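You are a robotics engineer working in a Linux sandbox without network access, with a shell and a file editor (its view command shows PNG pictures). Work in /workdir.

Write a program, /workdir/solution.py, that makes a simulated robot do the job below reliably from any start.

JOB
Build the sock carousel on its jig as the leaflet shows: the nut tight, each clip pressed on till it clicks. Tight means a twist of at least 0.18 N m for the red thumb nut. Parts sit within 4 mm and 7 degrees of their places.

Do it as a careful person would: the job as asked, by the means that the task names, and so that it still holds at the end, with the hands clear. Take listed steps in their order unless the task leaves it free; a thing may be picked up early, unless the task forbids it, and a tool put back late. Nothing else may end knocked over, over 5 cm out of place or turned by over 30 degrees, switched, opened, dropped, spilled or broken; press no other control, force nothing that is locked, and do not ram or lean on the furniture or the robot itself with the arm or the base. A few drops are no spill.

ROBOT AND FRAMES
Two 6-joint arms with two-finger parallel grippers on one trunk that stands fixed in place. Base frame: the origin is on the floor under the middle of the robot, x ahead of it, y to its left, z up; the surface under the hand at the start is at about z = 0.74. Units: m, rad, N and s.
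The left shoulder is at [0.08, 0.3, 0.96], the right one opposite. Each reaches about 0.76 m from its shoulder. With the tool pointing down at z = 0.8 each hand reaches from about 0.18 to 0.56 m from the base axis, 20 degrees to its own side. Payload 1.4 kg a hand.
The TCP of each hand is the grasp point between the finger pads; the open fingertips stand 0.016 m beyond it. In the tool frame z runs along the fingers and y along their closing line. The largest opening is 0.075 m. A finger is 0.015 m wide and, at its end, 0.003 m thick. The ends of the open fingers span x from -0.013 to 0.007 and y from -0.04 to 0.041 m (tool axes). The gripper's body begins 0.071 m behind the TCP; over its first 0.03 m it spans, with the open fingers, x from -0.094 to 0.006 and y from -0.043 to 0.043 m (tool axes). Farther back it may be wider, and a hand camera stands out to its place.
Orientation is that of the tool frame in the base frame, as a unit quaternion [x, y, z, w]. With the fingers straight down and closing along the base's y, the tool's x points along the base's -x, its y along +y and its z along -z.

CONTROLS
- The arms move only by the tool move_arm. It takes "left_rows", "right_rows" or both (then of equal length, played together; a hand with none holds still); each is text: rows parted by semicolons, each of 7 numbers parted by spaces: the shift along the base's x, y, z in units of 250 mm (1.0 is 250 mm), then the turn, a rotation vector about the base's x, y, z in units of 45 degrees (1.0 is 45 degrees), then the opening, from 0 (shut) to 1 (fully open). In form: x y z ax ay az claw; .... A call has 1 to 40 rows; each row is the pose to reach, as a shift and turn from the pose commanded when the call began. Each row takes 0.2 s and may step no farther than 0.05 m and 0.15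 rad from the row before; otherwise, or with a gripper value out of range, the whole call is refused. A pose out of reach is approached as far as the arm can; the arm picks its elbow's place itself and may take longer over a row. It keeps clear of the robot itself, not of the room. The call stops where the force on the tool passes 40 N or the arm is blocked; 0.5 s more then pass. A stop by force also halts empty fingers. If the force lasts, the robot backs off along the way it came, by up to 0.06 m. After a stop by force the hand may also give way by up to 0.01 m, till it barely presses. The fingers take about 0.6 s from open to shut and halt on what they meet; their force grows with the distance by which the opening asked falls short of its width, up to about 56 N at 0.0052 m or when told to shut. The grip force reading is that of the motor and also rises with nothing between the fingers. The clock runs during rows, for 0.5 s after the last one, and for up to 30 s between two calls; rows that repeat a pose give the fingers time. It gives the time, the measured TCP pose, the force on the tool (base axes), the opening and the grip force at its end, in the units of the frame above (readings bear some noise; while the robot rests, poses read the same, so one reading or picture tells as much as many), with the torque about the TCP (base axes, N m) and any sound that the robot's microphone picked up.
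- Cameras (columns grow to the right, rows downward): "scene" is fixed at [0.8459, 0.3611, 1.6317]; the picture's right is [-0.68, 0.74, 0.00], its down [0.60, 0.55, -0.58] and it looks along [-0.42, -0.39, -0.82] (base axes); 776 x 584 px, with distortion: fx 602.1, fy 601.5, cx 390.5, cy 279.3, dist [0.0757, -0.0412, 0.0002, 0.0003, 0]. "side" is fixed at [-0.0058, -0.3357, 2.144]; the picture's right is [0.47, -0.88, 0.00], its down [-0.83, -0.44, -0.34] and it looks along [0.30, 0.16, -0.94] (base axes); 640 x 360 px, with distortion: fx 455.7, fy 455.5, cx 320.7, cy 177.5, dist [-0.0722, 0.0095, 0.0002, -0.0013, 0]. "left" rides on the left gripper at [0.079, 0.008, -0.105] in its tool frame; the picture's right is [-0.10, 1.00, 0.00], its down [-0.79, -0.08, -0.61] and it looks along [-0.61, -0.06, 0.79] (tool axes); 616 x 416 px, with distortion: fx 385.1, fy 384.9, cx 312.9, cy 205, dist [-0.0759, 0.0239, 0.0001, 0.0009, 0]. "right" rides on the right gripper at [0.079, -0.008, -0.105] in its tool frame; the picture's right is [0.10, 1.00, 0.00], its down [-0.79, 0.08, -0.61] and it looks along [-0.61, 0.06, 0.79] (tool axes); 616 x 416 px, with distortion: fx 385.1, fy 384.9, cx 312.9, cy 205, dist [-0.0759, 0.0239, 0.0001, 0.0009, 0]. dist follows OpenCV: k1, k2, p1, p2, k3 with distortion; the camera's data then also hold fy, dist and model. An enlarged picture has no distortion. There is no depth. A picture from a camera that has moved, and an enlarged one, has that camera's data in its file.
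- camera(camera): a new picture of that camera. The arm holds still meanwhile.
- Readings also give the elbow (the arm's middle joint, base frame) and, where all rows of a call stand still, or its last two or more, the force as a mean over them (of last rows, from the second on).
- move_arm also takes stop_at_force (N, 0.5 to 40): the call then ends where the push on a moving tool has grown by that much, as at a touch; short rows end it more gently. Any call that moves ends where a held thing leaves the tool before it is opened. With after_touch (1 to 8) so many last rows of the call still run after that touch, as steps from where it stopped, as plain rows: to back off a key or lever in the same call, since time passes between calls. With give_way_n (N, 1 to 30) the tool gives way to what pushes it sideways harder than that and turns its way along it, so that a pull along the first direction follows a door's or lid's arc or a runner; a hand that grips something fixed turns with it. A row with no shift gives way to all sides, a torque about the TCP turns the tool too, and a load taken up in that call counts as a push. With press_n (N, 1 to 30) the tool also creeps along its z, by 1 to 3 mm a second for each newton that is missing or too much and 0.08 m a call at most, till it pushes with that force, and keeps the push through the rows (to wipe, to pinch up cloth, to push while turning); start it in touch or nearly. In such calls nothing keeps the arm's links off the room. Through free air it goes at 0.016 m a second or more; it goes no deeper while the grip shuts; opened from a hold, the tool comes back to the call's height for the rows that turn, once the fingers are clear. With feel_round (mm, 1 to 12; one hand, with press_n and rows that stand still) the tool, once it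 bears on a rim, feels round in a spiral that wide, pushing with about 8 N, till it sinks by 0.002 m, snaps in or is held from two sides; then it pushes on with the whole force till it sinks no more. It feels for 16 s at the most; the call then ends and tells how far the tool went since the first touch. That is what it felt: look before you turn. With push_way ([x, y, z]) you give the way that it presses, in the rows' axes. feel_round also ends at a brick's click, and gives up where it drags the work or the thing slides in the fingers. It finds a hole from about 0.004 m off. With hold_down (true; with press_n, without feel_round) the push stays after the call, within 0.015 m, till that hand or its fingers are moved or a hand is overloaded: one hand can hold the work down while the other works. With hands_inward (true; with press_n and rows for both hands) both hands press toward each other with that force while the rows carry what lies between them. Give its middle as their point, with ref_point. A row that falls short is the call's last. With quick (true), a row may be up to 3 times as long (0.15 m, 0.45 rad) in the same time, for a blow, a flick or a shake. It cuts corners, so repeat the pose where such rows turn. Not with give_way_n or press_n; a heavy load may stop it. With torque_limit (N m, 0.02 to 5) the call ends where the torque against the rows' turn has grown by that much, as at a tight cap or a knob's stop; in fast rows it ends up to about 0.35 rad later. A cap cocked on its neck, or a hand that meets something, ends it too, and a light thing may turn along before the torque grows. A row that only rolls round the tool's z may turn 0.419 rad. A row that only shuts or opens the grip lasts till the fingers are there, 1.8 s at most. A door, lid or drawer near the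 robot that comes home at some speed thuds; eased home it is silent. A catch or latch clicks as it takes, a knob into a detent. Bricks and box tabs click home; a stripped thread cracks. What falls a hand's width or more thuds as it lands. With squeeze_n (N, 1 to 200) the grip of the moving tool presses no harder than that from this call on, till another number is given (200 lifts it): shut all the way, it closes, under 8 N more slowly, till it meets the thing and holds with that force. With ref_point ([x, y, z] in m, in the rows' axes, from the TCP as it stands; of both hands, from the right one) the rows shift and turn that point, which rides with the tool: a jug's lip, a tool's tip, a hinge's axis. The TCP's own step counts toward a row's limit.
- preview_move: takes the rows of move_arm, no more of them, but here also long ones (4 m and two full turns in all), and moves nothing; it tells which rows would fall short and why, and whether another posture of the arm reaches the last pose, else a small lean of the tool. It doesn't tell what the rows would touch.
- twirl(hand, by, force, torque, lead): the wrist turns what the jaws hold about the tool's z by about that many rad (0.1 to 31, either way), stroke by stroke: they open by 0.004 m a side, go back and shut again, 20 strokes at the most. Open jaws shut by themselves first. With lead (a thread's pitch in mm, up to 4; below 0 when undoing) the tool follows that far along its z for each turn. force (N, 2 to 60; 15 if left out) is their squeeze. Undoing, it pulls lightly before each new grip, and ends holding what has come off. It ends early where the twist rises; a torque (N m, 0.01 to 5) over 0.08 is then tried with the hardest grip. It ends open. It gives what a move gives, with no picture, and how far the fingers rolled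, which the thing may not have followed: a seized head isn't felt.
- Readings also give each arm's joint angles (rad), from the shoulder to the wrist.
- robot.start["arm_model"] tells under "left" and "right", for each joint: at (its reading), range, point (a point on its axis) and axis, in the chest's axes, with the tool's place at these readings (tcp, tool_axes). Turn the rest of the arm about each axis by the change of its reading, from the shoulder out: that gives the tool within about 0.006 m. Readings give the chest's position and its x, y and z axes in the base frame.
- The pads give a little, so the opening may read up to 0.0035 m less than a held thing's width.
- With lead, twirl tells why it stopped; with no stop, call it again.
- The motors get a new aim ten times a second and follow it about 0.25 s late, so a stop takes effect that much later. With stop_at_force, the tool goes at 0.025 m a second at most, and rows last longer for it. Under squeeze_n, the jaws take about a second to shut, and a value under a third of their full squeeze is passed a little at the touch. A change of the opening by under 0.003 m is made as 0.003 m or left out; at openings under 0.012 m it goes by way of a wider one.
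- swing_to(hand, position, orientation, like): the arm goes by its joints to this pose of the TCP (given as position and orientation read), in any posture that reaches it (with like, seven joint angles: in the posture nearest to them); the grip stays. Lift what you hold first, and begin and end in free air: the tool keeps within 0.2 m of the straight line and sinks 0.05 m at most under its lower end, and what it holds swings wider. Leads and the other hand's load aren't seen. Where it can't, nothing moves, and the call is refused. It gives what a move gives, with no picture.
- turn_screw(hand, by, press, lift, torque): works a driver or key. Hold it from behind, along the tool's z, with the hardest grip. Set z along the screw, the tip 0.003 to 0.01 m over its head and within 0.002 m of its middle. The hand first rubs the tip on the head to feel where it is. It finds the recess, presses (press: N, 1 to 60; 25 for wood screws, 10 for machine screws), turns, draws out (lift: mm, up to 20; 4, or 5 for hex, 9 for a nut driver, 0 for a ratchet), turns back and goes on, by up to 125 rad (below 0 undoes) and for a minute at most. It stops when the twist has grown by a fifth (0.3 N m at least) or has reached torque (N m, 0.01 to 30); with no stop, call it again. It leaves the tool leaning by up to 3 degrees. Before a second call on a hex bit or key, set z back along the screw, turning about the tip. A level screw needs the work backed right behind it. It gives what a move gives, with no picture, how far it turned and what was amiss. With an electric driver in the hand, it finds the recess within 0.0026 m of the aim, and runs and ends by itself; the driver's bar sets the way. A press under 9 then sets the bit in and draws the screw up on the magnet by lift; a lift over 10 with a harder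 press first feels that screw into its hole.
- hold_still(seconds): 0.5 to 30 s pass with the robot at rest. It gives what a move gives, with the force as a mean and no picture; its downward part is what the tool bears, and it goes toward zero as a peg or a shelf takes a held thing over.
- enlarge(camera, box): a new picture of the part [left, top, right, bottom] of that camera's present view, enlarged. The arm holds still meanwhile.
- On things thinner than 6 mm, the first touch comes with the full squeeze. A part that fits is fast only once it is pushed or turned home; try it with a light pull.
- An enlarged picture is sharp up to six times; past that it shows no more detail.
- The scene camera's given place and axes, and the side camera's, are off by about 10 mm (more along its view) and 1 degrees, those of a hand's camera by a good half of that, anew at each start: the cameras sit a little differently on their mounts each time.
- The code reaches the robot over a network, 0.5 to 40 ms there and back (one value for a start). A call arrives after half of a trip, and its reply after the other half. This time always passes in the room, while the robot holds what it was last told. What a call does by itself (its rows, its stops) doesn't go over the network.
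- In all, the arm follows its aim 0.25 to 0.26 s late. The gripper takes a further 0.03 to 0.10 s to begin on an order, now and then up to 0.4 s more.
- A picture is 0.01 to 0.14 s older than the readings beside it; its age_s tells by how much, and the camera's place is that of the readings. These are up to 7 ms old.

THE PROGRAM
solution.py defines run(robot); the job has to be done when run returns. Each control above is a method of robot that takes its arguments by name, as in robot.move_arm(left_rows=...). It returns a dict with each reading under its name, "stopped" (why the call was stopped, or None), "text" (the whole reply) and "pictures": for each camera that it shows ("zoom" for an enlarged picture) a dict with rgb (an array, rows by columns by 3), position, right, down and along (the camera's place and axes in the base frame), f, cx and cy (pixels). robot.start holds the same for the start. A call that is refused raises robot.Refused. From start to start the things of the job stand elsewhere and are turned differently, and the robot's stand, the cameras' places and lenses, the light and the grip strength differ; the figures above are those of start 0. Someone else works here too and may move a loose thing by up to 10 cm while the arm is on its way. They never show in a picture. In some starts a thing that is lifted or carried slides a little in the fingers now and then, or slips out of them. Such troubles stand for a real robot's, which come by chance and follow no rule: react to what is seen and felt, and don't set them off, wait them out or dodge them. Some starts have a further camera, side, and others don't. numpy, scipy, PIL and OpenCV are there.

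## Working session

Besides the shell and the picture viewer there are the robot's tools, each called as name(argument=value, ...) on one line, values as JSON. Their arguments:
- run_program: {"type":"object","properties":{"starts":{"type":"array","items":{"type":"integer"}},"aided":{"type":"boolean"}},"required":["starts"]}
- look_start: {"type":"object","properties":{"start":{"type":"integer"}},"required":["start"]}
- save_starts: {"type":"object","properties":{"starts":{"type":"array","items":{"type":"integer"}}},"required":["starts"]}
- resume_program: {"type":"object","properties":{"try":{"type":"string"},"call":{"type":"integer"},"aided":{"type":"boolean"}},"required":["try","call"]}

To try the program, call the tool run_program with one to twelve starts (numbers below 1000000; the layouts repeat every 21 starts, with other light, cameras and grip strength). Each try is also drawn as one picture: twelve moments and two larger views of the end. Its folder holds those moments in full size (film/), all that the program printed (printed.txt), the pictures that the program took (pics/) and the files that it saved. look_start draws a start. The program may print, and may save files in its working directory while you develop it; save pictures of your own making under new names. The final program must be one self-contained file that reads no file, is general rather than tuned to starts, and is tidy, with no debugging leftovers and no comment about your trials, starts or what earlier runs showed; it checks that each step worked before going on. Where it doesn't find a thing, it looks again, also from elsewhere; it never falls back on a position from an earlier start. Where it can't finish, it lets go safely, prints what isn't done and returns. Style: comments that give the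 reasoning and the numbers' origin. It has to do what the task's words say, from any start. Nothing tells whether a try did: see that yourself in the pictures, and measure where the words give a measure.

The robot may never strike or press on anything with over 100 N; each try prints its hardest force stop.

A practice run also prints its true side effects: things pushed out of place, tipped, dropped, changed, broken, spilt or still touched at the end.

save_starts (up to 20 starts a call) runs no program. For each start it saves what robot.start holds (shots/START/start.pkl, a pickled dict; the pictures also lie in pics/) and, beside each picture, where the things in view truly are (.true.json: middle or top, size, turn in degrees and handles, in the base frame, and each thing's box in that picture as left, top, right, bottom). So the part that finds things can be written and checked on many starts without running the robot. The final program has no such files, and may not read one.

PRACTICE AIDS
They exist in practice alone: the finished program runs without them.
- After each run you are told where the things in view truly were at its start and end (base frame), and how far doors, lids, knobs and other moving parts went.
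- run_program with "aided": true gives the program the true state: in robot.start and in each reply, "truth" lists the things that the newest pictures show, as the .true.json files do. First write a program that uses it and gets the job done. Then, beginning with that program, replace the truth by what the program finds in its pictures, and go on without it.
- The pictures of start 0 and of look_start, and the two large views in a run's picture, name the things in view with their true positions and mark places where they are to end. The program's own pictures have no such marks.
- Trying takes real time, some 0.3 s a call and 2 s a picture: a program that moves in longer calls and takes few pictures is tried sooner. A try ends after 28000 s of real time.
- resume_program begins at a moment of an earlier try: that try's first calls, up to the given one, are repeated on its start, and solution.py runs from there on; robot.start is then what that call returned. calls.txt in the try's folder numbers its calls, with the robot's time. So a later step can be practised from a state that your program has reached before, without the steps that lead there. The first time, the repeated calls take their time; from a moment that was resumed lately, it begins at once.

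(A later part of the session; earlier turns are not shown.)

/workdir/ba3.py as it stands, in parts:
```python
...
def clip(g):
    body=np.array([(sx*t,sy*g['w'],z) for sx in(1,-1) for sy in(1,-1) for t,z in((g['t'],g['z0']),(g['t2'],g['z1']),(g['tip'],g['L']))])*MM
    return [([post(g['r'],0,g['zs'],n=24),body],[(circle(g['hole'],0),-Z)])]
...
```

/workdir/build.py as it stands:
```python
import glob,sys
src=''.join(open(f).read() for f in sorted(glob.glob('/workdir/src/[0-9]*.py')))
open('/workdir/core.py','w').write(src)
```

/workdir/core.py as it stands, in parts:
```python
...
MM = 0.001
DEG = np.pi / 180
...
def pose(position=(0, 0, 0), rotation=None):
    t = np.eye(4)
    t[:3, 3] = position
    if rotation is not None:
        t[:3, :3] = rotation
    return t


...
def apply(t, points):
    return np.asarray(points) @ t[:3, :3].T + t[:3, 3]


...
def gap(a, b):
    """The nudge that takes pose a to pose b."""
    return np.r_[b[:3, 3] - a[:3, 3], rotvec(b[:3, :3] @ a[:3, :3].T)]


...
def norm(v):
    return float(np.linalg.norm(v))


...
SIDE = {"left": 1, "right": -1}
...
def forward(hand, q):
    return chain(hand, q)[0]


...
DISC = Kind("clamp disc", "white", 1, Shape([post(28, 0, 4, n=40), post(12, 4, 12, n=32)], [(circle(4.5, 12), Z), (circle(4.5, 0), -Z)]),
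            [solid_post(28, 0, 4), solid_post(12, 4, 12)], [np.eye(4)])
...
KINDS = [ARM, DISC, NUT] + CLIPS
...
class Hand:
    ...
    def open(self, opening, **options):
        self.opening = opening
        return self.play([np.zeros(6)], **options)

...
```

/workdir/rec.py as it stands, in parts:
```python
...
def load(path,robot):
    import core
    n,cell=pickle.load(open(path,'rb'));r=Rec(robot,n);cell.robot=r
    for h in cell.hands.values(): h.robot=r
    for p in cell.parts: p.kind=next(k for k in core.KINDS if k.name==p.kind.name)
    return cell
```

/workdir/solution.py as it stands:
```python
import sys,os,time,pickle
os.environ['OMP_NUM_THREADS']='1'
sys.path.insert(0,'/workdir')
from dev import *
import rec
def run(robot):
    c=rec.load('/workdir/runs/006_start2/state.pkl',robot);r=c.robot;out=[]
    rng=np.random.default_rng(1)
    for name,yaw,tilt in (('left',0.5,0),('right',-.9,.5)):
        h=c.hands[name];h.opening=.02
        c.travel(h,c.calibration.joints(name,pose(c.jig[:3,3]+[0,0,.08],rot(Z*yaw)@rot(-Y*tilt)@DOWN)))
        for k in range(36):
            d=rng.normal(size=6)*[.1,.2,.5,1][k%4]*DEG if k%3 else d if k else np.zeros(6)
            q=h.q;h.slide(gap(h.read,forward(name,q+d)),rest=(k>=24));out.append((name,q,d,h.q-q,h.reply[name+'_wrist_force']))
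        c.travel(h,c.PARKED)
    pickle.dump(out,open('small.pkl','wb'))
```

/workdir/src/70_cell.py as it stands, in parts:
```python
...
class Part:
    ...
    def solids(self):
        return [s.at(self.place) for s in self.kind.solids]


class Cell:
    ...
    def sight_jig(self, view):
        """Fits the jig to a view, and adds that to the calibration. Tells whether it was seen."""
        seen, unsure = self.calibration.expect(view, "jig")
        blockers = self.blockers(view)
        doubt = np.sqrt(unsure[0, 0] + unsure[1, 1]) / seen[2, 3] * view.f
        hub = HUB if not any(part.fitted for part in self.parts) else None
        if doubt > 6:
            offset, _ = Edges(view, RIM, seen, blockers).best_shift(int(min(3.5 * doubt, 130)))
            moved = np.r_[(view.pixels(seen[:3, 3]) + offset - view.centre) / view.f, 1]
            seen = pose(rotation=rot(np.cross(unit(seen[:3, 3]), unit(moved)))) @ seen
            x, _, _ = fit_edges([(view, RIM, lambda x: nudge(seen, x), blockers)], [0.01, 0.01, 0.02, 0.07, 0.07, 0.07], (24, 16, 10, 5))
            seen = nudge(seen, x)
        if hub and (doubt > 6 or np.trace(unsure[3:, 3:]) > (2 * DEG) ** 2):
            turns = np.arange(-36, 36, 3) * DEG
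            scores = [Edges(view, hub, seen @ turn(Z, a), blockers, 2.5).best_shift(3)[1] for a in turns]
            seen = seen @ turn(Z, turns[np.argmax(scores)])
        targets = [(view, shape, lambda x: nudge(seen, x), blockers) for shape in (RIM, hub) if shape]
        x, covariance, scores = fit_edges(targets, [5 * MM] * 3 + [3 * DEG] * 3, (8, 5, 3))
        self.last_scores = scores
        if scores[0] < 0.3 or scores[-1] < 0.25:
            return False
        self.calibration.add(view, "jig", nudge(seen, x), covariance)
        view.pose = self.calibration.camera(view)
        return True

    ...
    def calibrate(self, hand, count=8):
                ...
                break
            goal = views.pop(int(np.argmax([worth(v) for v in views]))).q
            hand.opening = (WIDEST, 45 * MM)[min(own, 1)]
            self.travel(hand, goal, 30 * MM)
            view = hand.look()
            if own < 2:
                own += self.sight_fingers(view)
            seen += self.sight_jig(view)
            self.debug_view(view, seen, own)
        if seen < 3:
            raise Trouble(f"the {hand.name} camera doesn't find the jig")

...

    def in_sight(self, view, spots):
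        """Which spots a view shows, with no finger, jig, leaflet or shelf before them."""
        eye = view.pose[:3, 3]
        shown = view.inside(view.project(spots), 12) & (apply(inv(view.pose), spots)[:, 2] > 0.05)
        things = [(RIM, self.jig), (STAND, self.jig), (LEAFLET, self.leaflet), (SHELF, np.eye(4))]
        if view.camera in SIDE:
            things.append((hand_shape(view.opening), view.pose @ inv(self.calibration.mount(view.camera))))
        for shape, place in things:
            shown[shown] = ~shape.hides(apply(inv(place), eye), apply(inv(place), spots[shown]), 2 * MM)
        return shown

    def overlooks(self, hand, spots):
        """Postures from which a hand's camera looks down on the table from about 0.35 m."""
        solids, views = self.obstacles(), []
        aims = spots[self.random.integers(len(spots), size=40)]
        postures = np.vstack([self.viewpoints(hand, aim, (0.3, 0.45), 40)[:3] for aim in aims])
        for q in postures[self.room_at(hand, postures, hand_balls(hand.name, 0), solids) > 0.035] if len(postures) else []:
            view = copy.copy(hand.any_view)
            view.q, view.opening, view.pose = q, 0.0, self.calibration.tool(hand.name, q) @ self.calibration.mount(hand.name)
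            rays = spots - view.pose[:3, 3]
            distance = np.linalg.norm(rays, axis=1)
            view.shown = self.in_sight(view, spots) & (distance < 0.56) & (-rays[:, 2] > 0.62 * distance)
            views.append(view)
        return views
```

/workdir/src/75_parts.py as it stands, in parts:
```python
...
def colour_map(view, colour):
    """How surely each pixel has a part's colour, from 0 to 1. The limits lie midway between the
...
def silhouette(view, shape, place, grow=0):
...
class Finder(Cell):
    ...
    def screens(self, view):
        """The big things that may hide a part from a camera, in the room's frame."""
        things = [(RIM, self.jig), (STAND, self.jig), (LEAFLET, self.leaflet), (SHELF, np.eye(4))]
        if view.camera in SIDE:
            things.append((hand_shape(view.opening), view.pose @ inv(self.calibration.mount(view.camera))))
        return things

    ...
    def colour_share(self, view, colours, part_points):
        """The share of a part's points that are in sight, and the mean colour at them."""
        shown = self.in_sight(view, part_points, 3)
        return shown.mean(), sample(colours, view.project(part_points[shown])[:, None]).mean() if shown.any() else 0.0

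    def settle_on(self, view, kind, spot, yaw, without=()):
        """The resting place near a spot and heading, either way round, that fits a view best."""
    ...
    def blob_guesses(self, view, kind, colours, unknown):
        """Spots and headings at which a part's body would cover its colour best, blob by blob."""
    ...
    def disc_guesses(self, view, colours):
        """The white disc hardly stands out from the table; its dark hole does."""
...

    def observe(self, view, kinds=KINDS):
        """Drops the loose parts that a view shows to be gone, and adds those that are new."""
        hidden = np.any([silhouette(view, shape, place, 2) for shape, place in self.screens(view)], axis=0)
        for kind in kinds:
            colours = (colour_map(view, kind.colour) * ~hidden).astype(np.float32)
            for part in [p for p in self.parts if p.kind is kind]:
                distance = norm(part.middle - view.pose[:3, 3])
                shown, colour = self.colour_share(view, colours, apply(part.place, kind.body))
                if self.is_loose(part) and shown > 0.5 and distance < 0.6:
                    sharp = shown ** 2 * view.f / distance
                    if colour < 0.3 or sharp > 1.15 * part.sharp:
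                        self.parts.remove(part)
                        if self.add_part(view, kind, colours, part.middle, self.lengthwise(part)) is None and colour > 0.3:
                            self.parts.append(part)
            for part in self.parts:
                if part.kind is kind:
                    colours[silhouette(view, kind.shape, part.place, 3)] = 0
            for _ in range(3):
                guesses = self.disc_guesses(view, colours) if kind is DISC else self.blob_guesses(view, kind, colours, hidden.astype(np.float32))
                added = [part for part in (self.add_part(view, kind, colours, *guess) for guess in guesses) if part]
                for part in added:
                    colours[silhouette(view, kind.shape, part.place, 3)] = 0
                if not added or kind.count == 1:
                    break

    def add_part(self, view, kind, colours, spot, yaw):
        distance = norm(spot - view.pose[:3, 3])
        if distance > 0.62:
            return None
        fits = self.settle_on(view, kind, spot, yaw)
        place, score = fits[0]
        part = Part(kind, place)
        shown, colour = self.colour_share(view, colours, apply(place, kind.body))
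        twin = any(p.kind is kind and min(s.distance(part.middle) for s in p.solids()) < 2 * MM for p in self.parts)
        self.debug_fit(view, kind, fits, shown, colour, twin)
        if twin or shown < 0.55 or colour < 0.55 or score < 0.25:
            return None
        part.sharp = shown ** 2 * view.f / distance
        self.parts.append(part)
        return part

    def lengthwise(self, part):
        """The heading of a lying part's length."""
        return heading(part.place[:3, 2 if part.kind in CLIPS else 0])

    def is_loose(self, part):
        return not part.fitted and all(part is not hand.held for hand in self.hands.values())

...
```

```bash
cd /workdir && python - <<'E'
from dev import *
O=pickle.load(open('runs/007_start2/small.pkl','rb'))
np.set_printoptions(precision=2)
for n,q,d,m,f in O[:20]: print(d/DEG,m/DEG,f)
from scipy.optimize import least_squares
for name in SIDE:
    o=[x for x in O if x[0]==name];D=np.array([x[2] for x in o])/DEG;M=np.array([x[3] for x in o])/DEG
    for j in range(6):
        def res(p,ret=False):
            b,e,g=p;r=[]
            for d,m in zip(D[:,j],M[:,j]):
                t=e+d;pred=g*(t-np.clip(t,-b,b));r.append(m-pred);e=t-m/g
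            return np.array(r)
        best=min((least_squares(res,[b,e,1]) for b in(.1,.3) for e in(-.2,0,.2)),key=lambda r:r.cost)
        print(name,j,best.x,np.std(best.fun).round(3))
E
```

```text
[0. 0. 0. 0. 0. 0.] [-0.02  0.05 -0.12  0.07 -0.   -0.02] [-1.1, 0.4, -0.6]
[ 0.07  0.16  0.07 -0.26  0.18  0.09] [ 0.06  0.28 -0.14 -0.14  0.    0.06] [-2.1, -0.5, -0.5]
[-0.27  0.29  0.18  0.15  0.01  0.27] [-0.25  0.36 -0.01 -0.03 -0.03  0.09] [-1.2, -0.1, 0.0]
[-0.27  0.29  0.18  0.15  0.01  0.27] [ 0.06  0.04  0.36 -0.05  0.13  0.43] [-2.3, 2.4, -0.3]
[-0.07 -0.02 -0.05  0.06  0.   -0.03] [-0.13  0.04  0.34 -0.05 -0.03 -0.02] [0.6, -0.4, 0.0]
[-0.16 -0.05  0.   -0.06  0.26  0.2 ] [-0.04 -0.14  0.27 -0.28  0.18  0.1 ] [0.2, -0.9, 1.0]
[-0.16 -0.05  0.   -0.06  0.26  0.2 ] [-0.23 -0.03 -0.   -0.04  0.09  0.46] [0.4, -0.5, 0.3]
[-2.71 -1.89 -0.17 -0.42  0.21  0.22] [-2.4  -1.2  -0.2  -0.13  0.68  0.36] [-0.2, 0.0, -1.6]
[ 0.21 -0.11 -0.04  0.2   0.06  0.07] [ 0.15  0.02 -0.29  0.02 -0.06  0.04] [4.0, -2.2, 0.2]
[ 0.21 -0.11 -0.04  0.2   0.06  0.07] [-0.05 -0.23 -0.02  0.09  0.01  0.06] [0.7, -0.8, -0.3]
[-0.26 -0.82  0.08  0.05 -0.61 -0.34] [-0.18 -0.66 -0.13  0.28 -0.29 -0.08] [0.1, 0.5, -0.3]
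[-0.07 -0.94 -0.1   0.1   0.04 -0.51] [-0.15 -1.27 -0.1   0.04 -0.1  -0.75] [1.8, -0.7, -0.6]
[-0.07 -0.94 -0.1   0.1   0.04 -0.51] [-0.12 -0.84  0.01  0.09  0.1  -0.5 ] [-2.9, 0.6, -1.3]
[ 0.12  0.18  0.06 -0.16  0.15 -0.1 ] [ 0.1  -0.09  0.2  -0.27  0.02  0.09] [2.5, -1.3, 0.3]
[ 0.44 -0.54  0.46 -0.01 -0.62 -0.16] [ 0.24 -0.26  0.17  0.05 -0.5  -0.47] [1.4, -0.1, -0.2]
[ 0.44 -0.54  0.46 -0.01 -0.62 -0.16] [ 0.53 -0.49  0.22  0.15 -0.7  -0.03] [5.8, -2.6, 0.6]
[ 0.01  0.03 -0.1  -0.11  0.02 -0.05] [-0.04  0.12 -0.06  0.02  0.08  0.07] [-2.3, 1.0, -0.8]
[ 0.05  0.15 -0.33  0.05  0.24 -0.06] [ 0.15 -0.06 -0.01 -0.15  0.26 -0.09] [0.6, 0.2, 0.0]
[ 0.05  0.15 -0.33  0.05  0.24 -0.06] [ 0.04 -0.09 -0.21 -0.03  0.02  0.04] [4.1, -3.0, 0.7]
[-0.81  0.75  0.25  0.9  -0.35 -1.48] [-0.43  0.3  -0.07  0.97 -0.06 -1.39] [1.0, -1.0, 1.0]
left 0 [0.17 0.14 0.97] 0.094
left 1 [0.34 0.37 1.01] 0.163
left 2 [0.28 0.04 1.24] 0.257
left 3 [ 0.48 -0.26  1.33] 0.185
left 4 [0.18 0.02 1.02] 0.118
left 5 [0.16 0.14 1.01] 0.126
right 0 [ 0.22 -0.24  1.21] 0.139
right 1 [ 0.69 -0.03  1.45] 0.283
right 2 [ 0.89 -4.12  0.28] 0.647
right 3 [ 33.28 150.97  -0.  ] 0.263
right 4 [0.33 0.54 0.78] 0.155
right 5 [ 0.07 -0.26  0.95] 0.224
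```

```bash
cd /workdir && python - <<'E'
from dev import *
O=pickle.load(open('runs/007_start2/small.pkl','rb'))
np.set_printoptions(precision=2)
for name in SIDE:
    o=[x for x in O if x[0]==name];e=np.zeros(6);ec=np.zeros(6)
    print(name,np.degrees(o[0][1]))
    for n,q,d,m,f in o:
        e+=d-m;cd=gap(forward(n,q),forward(n,q+d));cm=gap(forward(n,q),forward(n,q+m));ec+=cd-cm
        if name=='left' or 1: print(' '.join(f'{v:5.1f}' for v in cd[:3]/MM),'|',' '.join(f'{v:5.1f}' for v in cm[:3]/MM),'|',' '.join(f'{v:5.1f}' for v in ec[:3]/MM),'|',' '.join(f'{v:5.2f}' for v in e/DEG))
E
sed -n '77,82p' runs/007_start2/calls.txt | cut -c1-200
```

```text
left [34.51 31.95 80.96 66.39 91.36 65.14]
  0.0   0.0   0.0 |   0.3  -0.0   0.2 |  -0.3   0.0  -0.2 |  0.02 -0.05  0.12 -0.07  0.00  0.02
  0.5  -0.3  -1.5 |   0.6  -0.9  -1.3 |  -0.4   0.6  -0.4 |  0.04 -0.17  0.33 -0.20  0.18  0.06
 -0.2   2.3  -2.6 |   0.9   1.3  -2.3 |  -1.5   1.6  -0.7 |  0.01 -0.24  0.52 -0.02  0.22  0.24
 -0.2   2.3  -2.6 |  -1.2   0.6  -1.8 |  -0.5   3.3  -1.5 | -0.32  0.01  0.35  0.18  0.10  0.08
  0.3   0.4   0.3 |  -0.7   1.5  -1.6 |   0.5   2.2   0.4 | -0.26 -0.04 -0.04  0.30  0.14  0.08
  1.4   1.2   0.1 |   0.5   0.6  -0.4 |   1.5   2.8   0.9 | -0.37  0.05 -0.30  0.52  0.22  0.18
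  1.4   1.2   0.1 |   1.5   1.0   0.1 |   1.4   2.9   1.0 | -0.30  0.02 -0.30  0.51  0.39 -0.08
 15.7  12.8  12.8 |  13.7  13.0   8.2 |   3.4   2.7   5.6 | -0.61 -0.67 -0.28  0.21 -0.07 -0.22
 -1.2  -0.8   0.9 |   0.4  -1.7   1.1 |   1.8   3.6   5.4 | -0.55 -0.80 -0.03  0.40  0.05 -0.20
 -1.2  -0.8   0.9 |   0.2   0.3   1.6 |   0.4   2.6   4.7 | -0.29 -0.68 -0.05  0.51  0.10 -0.19
  0.0   0.1   5.4 |   0.3   0.3   5.1 |   0.1   2.4   5.0 | -0.37 -0.85  0.17  0.29 -0.22 -0.45
  0.8   0.4   6.6 |   1.2   0.4   8.8 |  -0.3   2.3   2.9 | -0.29 -0.52  0.17  0.34 -0.08 -0.21
  0.7   0.5   6.6 |   0.5   1.2   5.4 |  -0.1   1.6   4.1 | -0.24 -0.63  0.05  0.34 -0.15 -0.22
 -0.1  -0.4  -1.5 |  -0.1  -0.7  -0.3 |  -0.0   1.9   2.8 | -0.22 -0.36 -0.08  0.45 -0.02 -0.41
 -4.4  -3.0   1.9 |  -2.7  -1.8   1.2 |  -1.7   0.8   3.5 | -0.02 -0.64  0.21  0.38 -0.15 -0.10
 -4.4  -2.9   1.9 |  -4.5  -3.9   2.7 |  -1.6   1.7   2.7 | -0.11 -0.69  0.45  0.22 -0.07 -0.23
  0.8  -0.4   0.2 |   0.4   0.3  -0.6 |  -1.3   1.0   3.5 | -0.07 -0.78  0.40  0.09 -0.13 -0.35
  1.2  -0.3   0.3 |   0.4  -0.5   0.3 |  -0.5   1.2   3.5 | -0.16 -0.57  0.09  0.29 -0.14 -0.32
  1.2  -0.3   0.3 |   0.8  -0.8   1.5 |  -0.0   1.8   2.3 | -0.16 -0.32 -0.04  0.37  0.08 -0.42
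 -2.4   7.4  -5.8 |  -2.2   5.2  -1.7 |  -0.2   4.0  -1.8 | -0.54  0.13  0.29  0.30 -0.21 -0.51
 -0.6  -0.0   0.1 |   0.1   1.8  -1.2 |  -0.9   2.1  -0.6 | -0.25 -0.04  0.24  0.25 -0.18 -0.44
 -0.6  -0.0   0.1 |  -0.3  -0.1   0.1 |  -1.2   2.2  -0.6 | -0.17  0.08  0.06  0.54 -0.01 -0.12
 -0.3  -2.7  -1.0 |  -0.9  -1.5  -2.3 |  -0.6   1.0   0.7 | -0.07 -0.21  0.17  0.16 -0.02 -0.23
 -1.7  -1.4  -2.0 |  -1.4  -1.2  -2.9 |  -0.9   0.8   1.6 |  0.06 -0.29  0.06  0.32  0.18 -0.11
 -1.6  -1.4  -1.9 |  -1.1  -1.7  -1.1 |  -1.3   1.1   0.8 |  0.15 -0.40  0.38  0.09  0.39 -0.17
  0.8  -0.9   1.2 |   1.4  -1.3   1.2 |  -1.9   1.5   0.9 | -0.02 -0.38  0.40  0.24 -0.01 -0.27
 -4.0   2.0  -4.5 |  -5.0   2.5  -4.5 |  -0.9   1.0   0.9 | -0.11 -0.03 -0.10  0.50 -0.16 -0.14
 -4.0   2.0  -4.4 |  -5.0   2.9  -6.1 |   0.1   0.1   2.6 | -0.08  0.17 -0.81  0.94 -0.16 -0.22
 -0.5  -1.2   0.4 |  -0.6  -0.9   0.5 |   0.2  -0.2   2.5 | -0.06  0.16 -0.77  0.84 -0.18 -0.18
 -0.1  -0.8   0.7 |   1.0  -0.9   2.0 |  -0.9  -0.1   1.2 | -0.12  0.16 -0.42  0.69 -0.48 -0.11
 -0.1  -0.8   0.7 |  -0.2  -0.5   0.1 |  -0.7  -0.4   1.8 | -0.05  0.14 -0.54  0.79 -0.36  0.08
  5.7  -6.8  19.1 |   4.5  -8.1  17.2 |   0.5   0.9   3.6 | -0.06 -0.29 -0.39  0.57  0.18 -0.25
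  1.0   0.2  -0.0 |   1.7  -0.3   1.5 |  -0.3   1.4   2.1 | -0.11 -0.15 -0.25  0.60  0.06 -0.33
  1.0   0.2  -0.0 |   1.3  -0.7   1.7 |  -0.6   2.3   0.4 | -0.21 -0.26  0.32  0.25  0.03 -0.14
  2.2  -0.2  -0.5 |   1.3  -0.2  -0.3 |   0.3   2.3   0.3 | -0.35 -0.11  0.15  0.24 -0.12 -0.20
 -0.9   0.4  12.2 |   0.1   0.6   7.6 |  -0.7   2.2   4.8 | -0.26 -1.08  0.56  0.04 -0.17 -0.28
right [ 54.87  51.99  47.26  87.78 118.18 102.99]
  0.0   0.0   0.0 |   0.1   0.2   0.2 |  -0.1  -0.2  -0.2 |  0.00  0.10 -0.12  0.15  0.02  0.04
 -0.7   0.2   0.9 |   0.0   0.0   0.0 |  -0.8   0.0   0.7 |  0.11  0.02 -0.17  0.23  0.08 -0.20
 -0.2   6.3   4.2 |   1.2   4.9   1.0 |  -2.2   1.5   3.9 |  0.25 -0.65  0.24 -0.04 -0.22 -0.12
 -0.3   6.3   4.3 |   1.3   5.7   4.3 |  -3.8   2.1   3.9 |  0.41 -1.00  0.86 -0.39 -0.34  0.01
  1.4  -0.1   0.8 |   1.2   0.0   1.3 |  -3.6   2.0   3.4 |  0.39 -0.84  0.70 -0.25 -0.33  0.16
  1.1  -2.2  -0.6 |   0.8   0.6   2.2 |  -3.2  -0.8   0.6 |  0.20 -0.78  1.26 -0.29 -0.22  0.19
  1.1  -2.2  -0.6 |   0.3  -4.3  -4.5 |  -2.4   1.3   4.4 |  0.34 -0.51 -0.09  0.37  0.00  0.26
  3.7  -3.1   1.3 |   3.4  -1.7   3.9 |  -2.1  -0.1   1.8 |  0.20 -0.82  1.07 -0.41 -0.02  0.13
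  1.6  -0.4  -0.4 |   1.0  -0.2  -0.3 |  -1.5  -0.3   1.7 |  0.16 -0.66  0.82 -0.25  0.06  0.32
  1.6  -0.4  -0.4 |   1.2  -0.1  -0.1 |  -1.0  -0.6   1.5 |  0.03 -0.80  1.10 -0.53 -0.09  0.05
 -3.3  -3.2   1.9 |  -2.8  -3.6  -2.2 |  -1.5  -0.2   5.6 |  0.15 -0.24 -0.84  1.10  0.01  0.09
  7.4   1.2   5.6 |   6.8  -1.1   5.3 |  -1.0   2.1   5.9 |  0.18 -0.27 -0.91  0.71 -0.25  0.48
  7.3   1.0   5.7 |   7.3   2.0   5.5 |  -1.0   1.0   6.0 | -0.03  0.01 -1.50  1.26 -0.58  0.09
  0.4   2.1   4.5 |   1.4   2.2   6.8 |  -2.0   0.9   3.7 |  0.12 -0.35 -0.30  0.52 -0.43  0.16
 -7.1  -3.2  -0.1 |  -5.6  -5.1  -2.5 |  -3.5   2.8   6.1 |  0.40  0.53 -2.43  2.14 -0.44  0.43
 -7.1  -3.3  -0.1 |  -0.2  -0.1  -0.3 | -10.4  -0.4   6.3 |  0.70 -0.14 -1.32  2.95 -0.89  0.60
 -0.0  -0.5   0.5 |   0.0   0.0   0.0 | -10.4  -0.9   6.8 |  0.63 -0.14 -1.45  3.14 -0.98  0.57
 -0.4   1.1   1.2 |  -0.5   0.5   1.9 | -10.3  -0.3   6.1 |  0.61 -0.21 -1.18  2.74 -1.09  0.24
 -0.4   1.1   1.2 |   0.6  -0.3   1.0 | -11.3   1.0   6.3 |  0.81  0.01 -1.62  3.01 -1.08  0.36
  3.1  -0.7   2.9 |   2.3   2.1   4.8 | -10.5  -1.8   4.4 |  0.60  0.15 -1.42  3.28 -0.92  0.77
  0.2   0.4   0.3 |  -0.7  -0.3   0.1 |  -9.6  -1.0   4.6 |  0.50 -0.01 -1.19  2.83 -1.10  0.80
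  0.2   0.4   0.3 |   1.6   1.1   1.6 | -11.0  -1.7   3.3 |  0.57 -0.10 -0.76  2.80 -1.13  0.70
  1.7  -4.3   1.9 |   1.4  -5.3  -1.3 | -10.7  -0.7   6.6 |  0.65 -0.19 -1.32  3.01 -1.02  0.39
 -4.0   4.2   3.6 |  -3.5   3.1   3.9 | -11.2   0.4   6.2 |  0.80  0.46 -2.41  3.67 -0.94  0.16
 -4.0   4.2   3.6 |  -4.4   2.2   2.0 | -10.8   2.4   7.8 |  0.92  1.16 -4.04  4.55 -0.91  0.35
  1.4   0.4   0.3 |   1.2   2.5   2.4 | -10.6   0.2   5.8 |  0.87  1.34 -3.85  4.77 -0.60  0.51
  4.2  -4.1  -1.8 |   2.0  -3.2  -0.4 |  -8.4  -0.7   4.4 |  0.54  1.67 -4.15  4.82 -0.74  0.72
  4.2  -4.1  -1.8 |   5.5  -4.4   1.5 |  -9.7  -0.4   1.1 |  0.64  1.58 -3.25  4.24 -0.84  0.65
 -0.3   0.3   0.2 |   0.0   0.3  -0.8 | -10.0  -0.4   2.2 |  0.63  1.25 -2.91  4.04 -0.95  0.60
 -1.4   1.1   0.9 |  -1.4   0.2  -2.3 | -10.0   0.5   5.4 |  0.66  1.58 -4.25  4.89 -1.06  0.37
 -1.4   1.1   0.9 |   0.0   0.0   0.0 | -11.5   1.6   6.2 |  0.75  1.53 -4.42  5.01 -1.42  0.16
  1.6  -1.4  11.1 |   1.0   0.3   8.0 | -10.8  -0.1   9.4 |  0.68  0.55 -3.33  4.43 -1.08  0.19
 -0.1  -0.7   0.7 |   0.0  -1.4   0.8 | -11.0   0.6   9.3 |  0.72  1.01 -4.15  4.94 -1.15  0.24
 -0.1  -0.7   0.7 |  -0.4  -1.6   0.7 | -10.7   1.6   9.3 |  0.78  1.37 -4.80  5.21 -1.13  0.15
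 -0.8   2.8   4.3 |  -0.4   2.3   5.7 | -11.1   2.1   8.0 |  0.95  1.80 -5.22  5.60 -0.87  0.63
  2.4  -1.5   0.2 |   1.7  -1.7   1.1 | -10.3   2.3   7.1 |  0.92  2.44 -6.17  6.11 -0.78  0.37
77 131.2 s move_arm
78 132.0 s move_arm
79 132.7 s move_arm
80 133.4 s move_arm
81 134.1 s move_arm
82 134.8 s move_arm
```

```bash
cd /workdir && python - <<'E'
import re
def sub(f,a,b,n=1):
    s=open(f).read();assert s.count(a)>=1,(f,a);open(f,'w').write(s.replace(a,b) if n==0 else s.replace(a,b,n))
# observe: re-detect from blobs
s=open('src/75_parts.py').read()
i=s.index('    def observe(');j=s.index('    def lengthwise')
s=s[:i]+'''    def observe(self, view, kinds=KINDS):
        """Drops the loose parts that a view shows to be gone, finds anew those that it shows
        better than any view before, and adds those that are new."""
        hidden = np.any([silhouette(view, shape, place, 2) for shape, place in self.screens(view)], axis=0)
        for kind in kinds:
            colours = (colour_map(view, kind.colour) * ~hidden).astype(np.float32)
            doubted = []
            for part in [p for p in self.parts if p.kind is kind]:
                distance = norm(part.middle - view.pose[:3, 3])
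                shown, colour = self.colour_share(view, colours, apply(part.place, kind.body))
                if self.is_loose(part) and shown > 0.5 and distance < 0.6 and (colour < 0.3 or shown ** 2 * view.f / distance > 1.1 * part.sharp):
                    self.parts.remove(part)
                    doubted.append((part, colour))
            for part in self.parts:
                if part.kind is kind:
                    colours[silhouette(view, kind.shape, part.place, 3)] = 0
            found = []
            for _ in range(3):
                guesses = self.disc_guesses(view, colours) if kind is DISC else self.blob_guesses(view, kind, colours, hidden.astype(np.float32))
                added = [part for part in (self.add_part(view, kind, colours, *guess) for guess in guesses) if part]
                for part in added:
                    colours[silhouette(view, kind.shape, part.place, 3)] = 0
                found += added
                if not added or kind.count == 1:
                    break
            for part, colour in doubted:
                again = min(found, key=lambda p: norm(p.middle - part.middle), default=None)
                if again and norm(again.middle - part.middle) < 25 * MM:
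                    found.remove(again)
                    part.place, part.sharp = again.place, again.sharp
                    self.parts[self.parts.index(again)] = part
                elif colour > 0.3 and kind is not DISC:
                    self.parts.append(part)

    def add_part(self, view, kind, colours, spot, yaw):
        distance = norm(spot - view.pose[:3, 3])
        if distance > 0.62:
            return None
        place, score = self.settle_on(view, kind, spot, yaw)[0]
        part = Part(kind, place)
        shown, colour = self.colour_share(view, colours, apply(place, kind.body))
        twin = any(p.kind is kind and min(s.distance(part.middle) for s in p.solids()) < 2 * MM for p in self.parts)
        if twin or shown < 0.55 or colour < 0.55 or score < 0.25:
            return None
        part.sharp = shown ** 2 * view.f / distance
        self.parts.append(part)
        return part

'''+s[j:]
open('src/75_parts.py','w').write(s)
sub('src/70_cell.py','        self.last_scores = scores\n','')
sub('src/70_cell.py','            self.debug_view(view, seen, own)\n','')
s=open('src/70_cell.py').read();i=s.index('    def in_sight(');j=s.index('    def overlooks');open('src/70_cell.py','w').write(s[:i]+s[j:])
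E
python build.py; python det.py 2>&1 | grep -v Trace | head -12; grep -n "def \|zoom" runs/005_start0/solution.py | head -20; ls runs/005_start0/pics | grep zoom | head -3; python -c "
from PIL import Image;import glob
print({Image.open(f).size for f in glob.glob('/workdir/runs/00*/pics/*zoom*.png')})"
```

```text
5.959740161895752 27
1 c(1,1,0)1 c(2,2,-1)-1 c(-2,3,0)0 c(1,4,-1)0 c(0,0,-1)1 c(-0,2,1) r(1,3,-0) y(2,0,-0)0/93:93 y(3,-1,-0)-0/93:93 y(4,-1,0)3/90:93 y(-1,-3,-0)-1/93:93 y(0,-3,-0)-1/93:93 b(4,-0,-0)0/92:93 b(6,-4,-1)0/93:93 b(4,-0,-3)-1/92:93 b(6,8,-0)3/93:93 EXTRA [('blue clip', array([0.63, 0.2 , 0.76]))]
7.114588022232056 32
2 c(-0,2,-0)-0 c(3,4,-1)-1 c(3,5,-1)-0 c(-0,7,-0)-0 c(3,5,-0)-1 c(0,3,1) r(5,4,-0) y(-1,-2,-0)90/95s:91 y(-1,-0,-0)-179/93:93 y(-1,-1,-0)0/93:93 y(-1,-2,0)-20/91:93 y(-2,-1,-1)1/91:93 b(-2,-3,0)0/96:93 b(-3,-2,-1)-0/93:93 b(-1,-1,0)2/96:93 b(-1,-2,-1)0/93:93 EXTRA [('blue clip', array([ 0.49, -0.11,  0.75]))]
6.518388986587524 30
3 c(-3,3,-1)1 c(-2,1,-1)1 c(-0,9,-1)-180 c(1,4,-0)-1 c(-2,5,-0)1 c(-2,3,-0) r(-2,4,-0) y(-0,1,0)3/91s:93 y(1,-0,0)1/93:93 y(2,-2,-1)-88/94:91 y(-0,0,1)-3/91s:93 y(0,-1,1)-0/91:93 b(1,-0,-1)1/93:93 b(1,-1,-0)-0/91:93 b(-2,-6,-1)-164/87:93 b(-1,1,-1)1/93:93 EXTRA [('blue clip', array([ 0.56, -0.08,  0.75]))]
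7.370949745178223 32
13 c(3,3,-1)0 c(2,2,-1)0 c(1,3,-1)-1 c(1,-0,-1)0 c(1,2,-1)0 c(-1,1,-1) r(-1,-0,-0) y(1,-4,0)1/92:93 y(6,-4,-8)53/90:113 y(2,-3,0)1/93:93 y(0,-4,0)-0/91:93 y(2,-6,0)-1/91s:93 b(2,-4,-6)-21/96:112 b(-0,1,-10)1/96:93 b(3,-3,-1)-92/92:91 b(2,-3,-0)0/92:93 EXTRA [('blue clip', array([ 0.19, -0.24,  0.75]))]
6.519763708114624 32
18 c(4,1,-1)0 c(-0,-0,-1)-0 c(-0,2,-0)-0 c(3,6,-1)-0 c(4,3,-0)180 c(0,1,0) r(-1,3,0) y(-1,0,0)-0/91s:93 y(0,-1,1)-1/92:93 y(-1,-0,0)1/93:93 y(-1,-2,1)-2/88:93 y(-1,-3,1)-0/94:93 b(1,-2,-1)-0/95:93 b(-1,0,-1)-2/93:93 b(-1,-1,-1)0/93:93 b(5,-7,-12)2/97:93 EXTRA [('blue clip', array([ 0.23, -0.47,  0.75]))]
  File "/workdir/det.py", line 29, in <module>
    grid([i[0] for i in ims[:50]],'v/a.png',10,None,[i[1] for i in ims])
3:def look(h,target,az,el,dist,spin=0,up=10):
10:def run(robot):
12:    def zoom(h,P,half,tag):
14:    def park(h):
27:                jmove(x,h,p,R);zoom(h,P,half,tag);n+=1
36:        jmove(x,'right',P,R);zoom('left',P+R@[0,0,-.02],90,'grip')
006_zoom.json
006_zoom.png
009_zoom.json
{(640, 358), (776, 584), (616, 417)}
```

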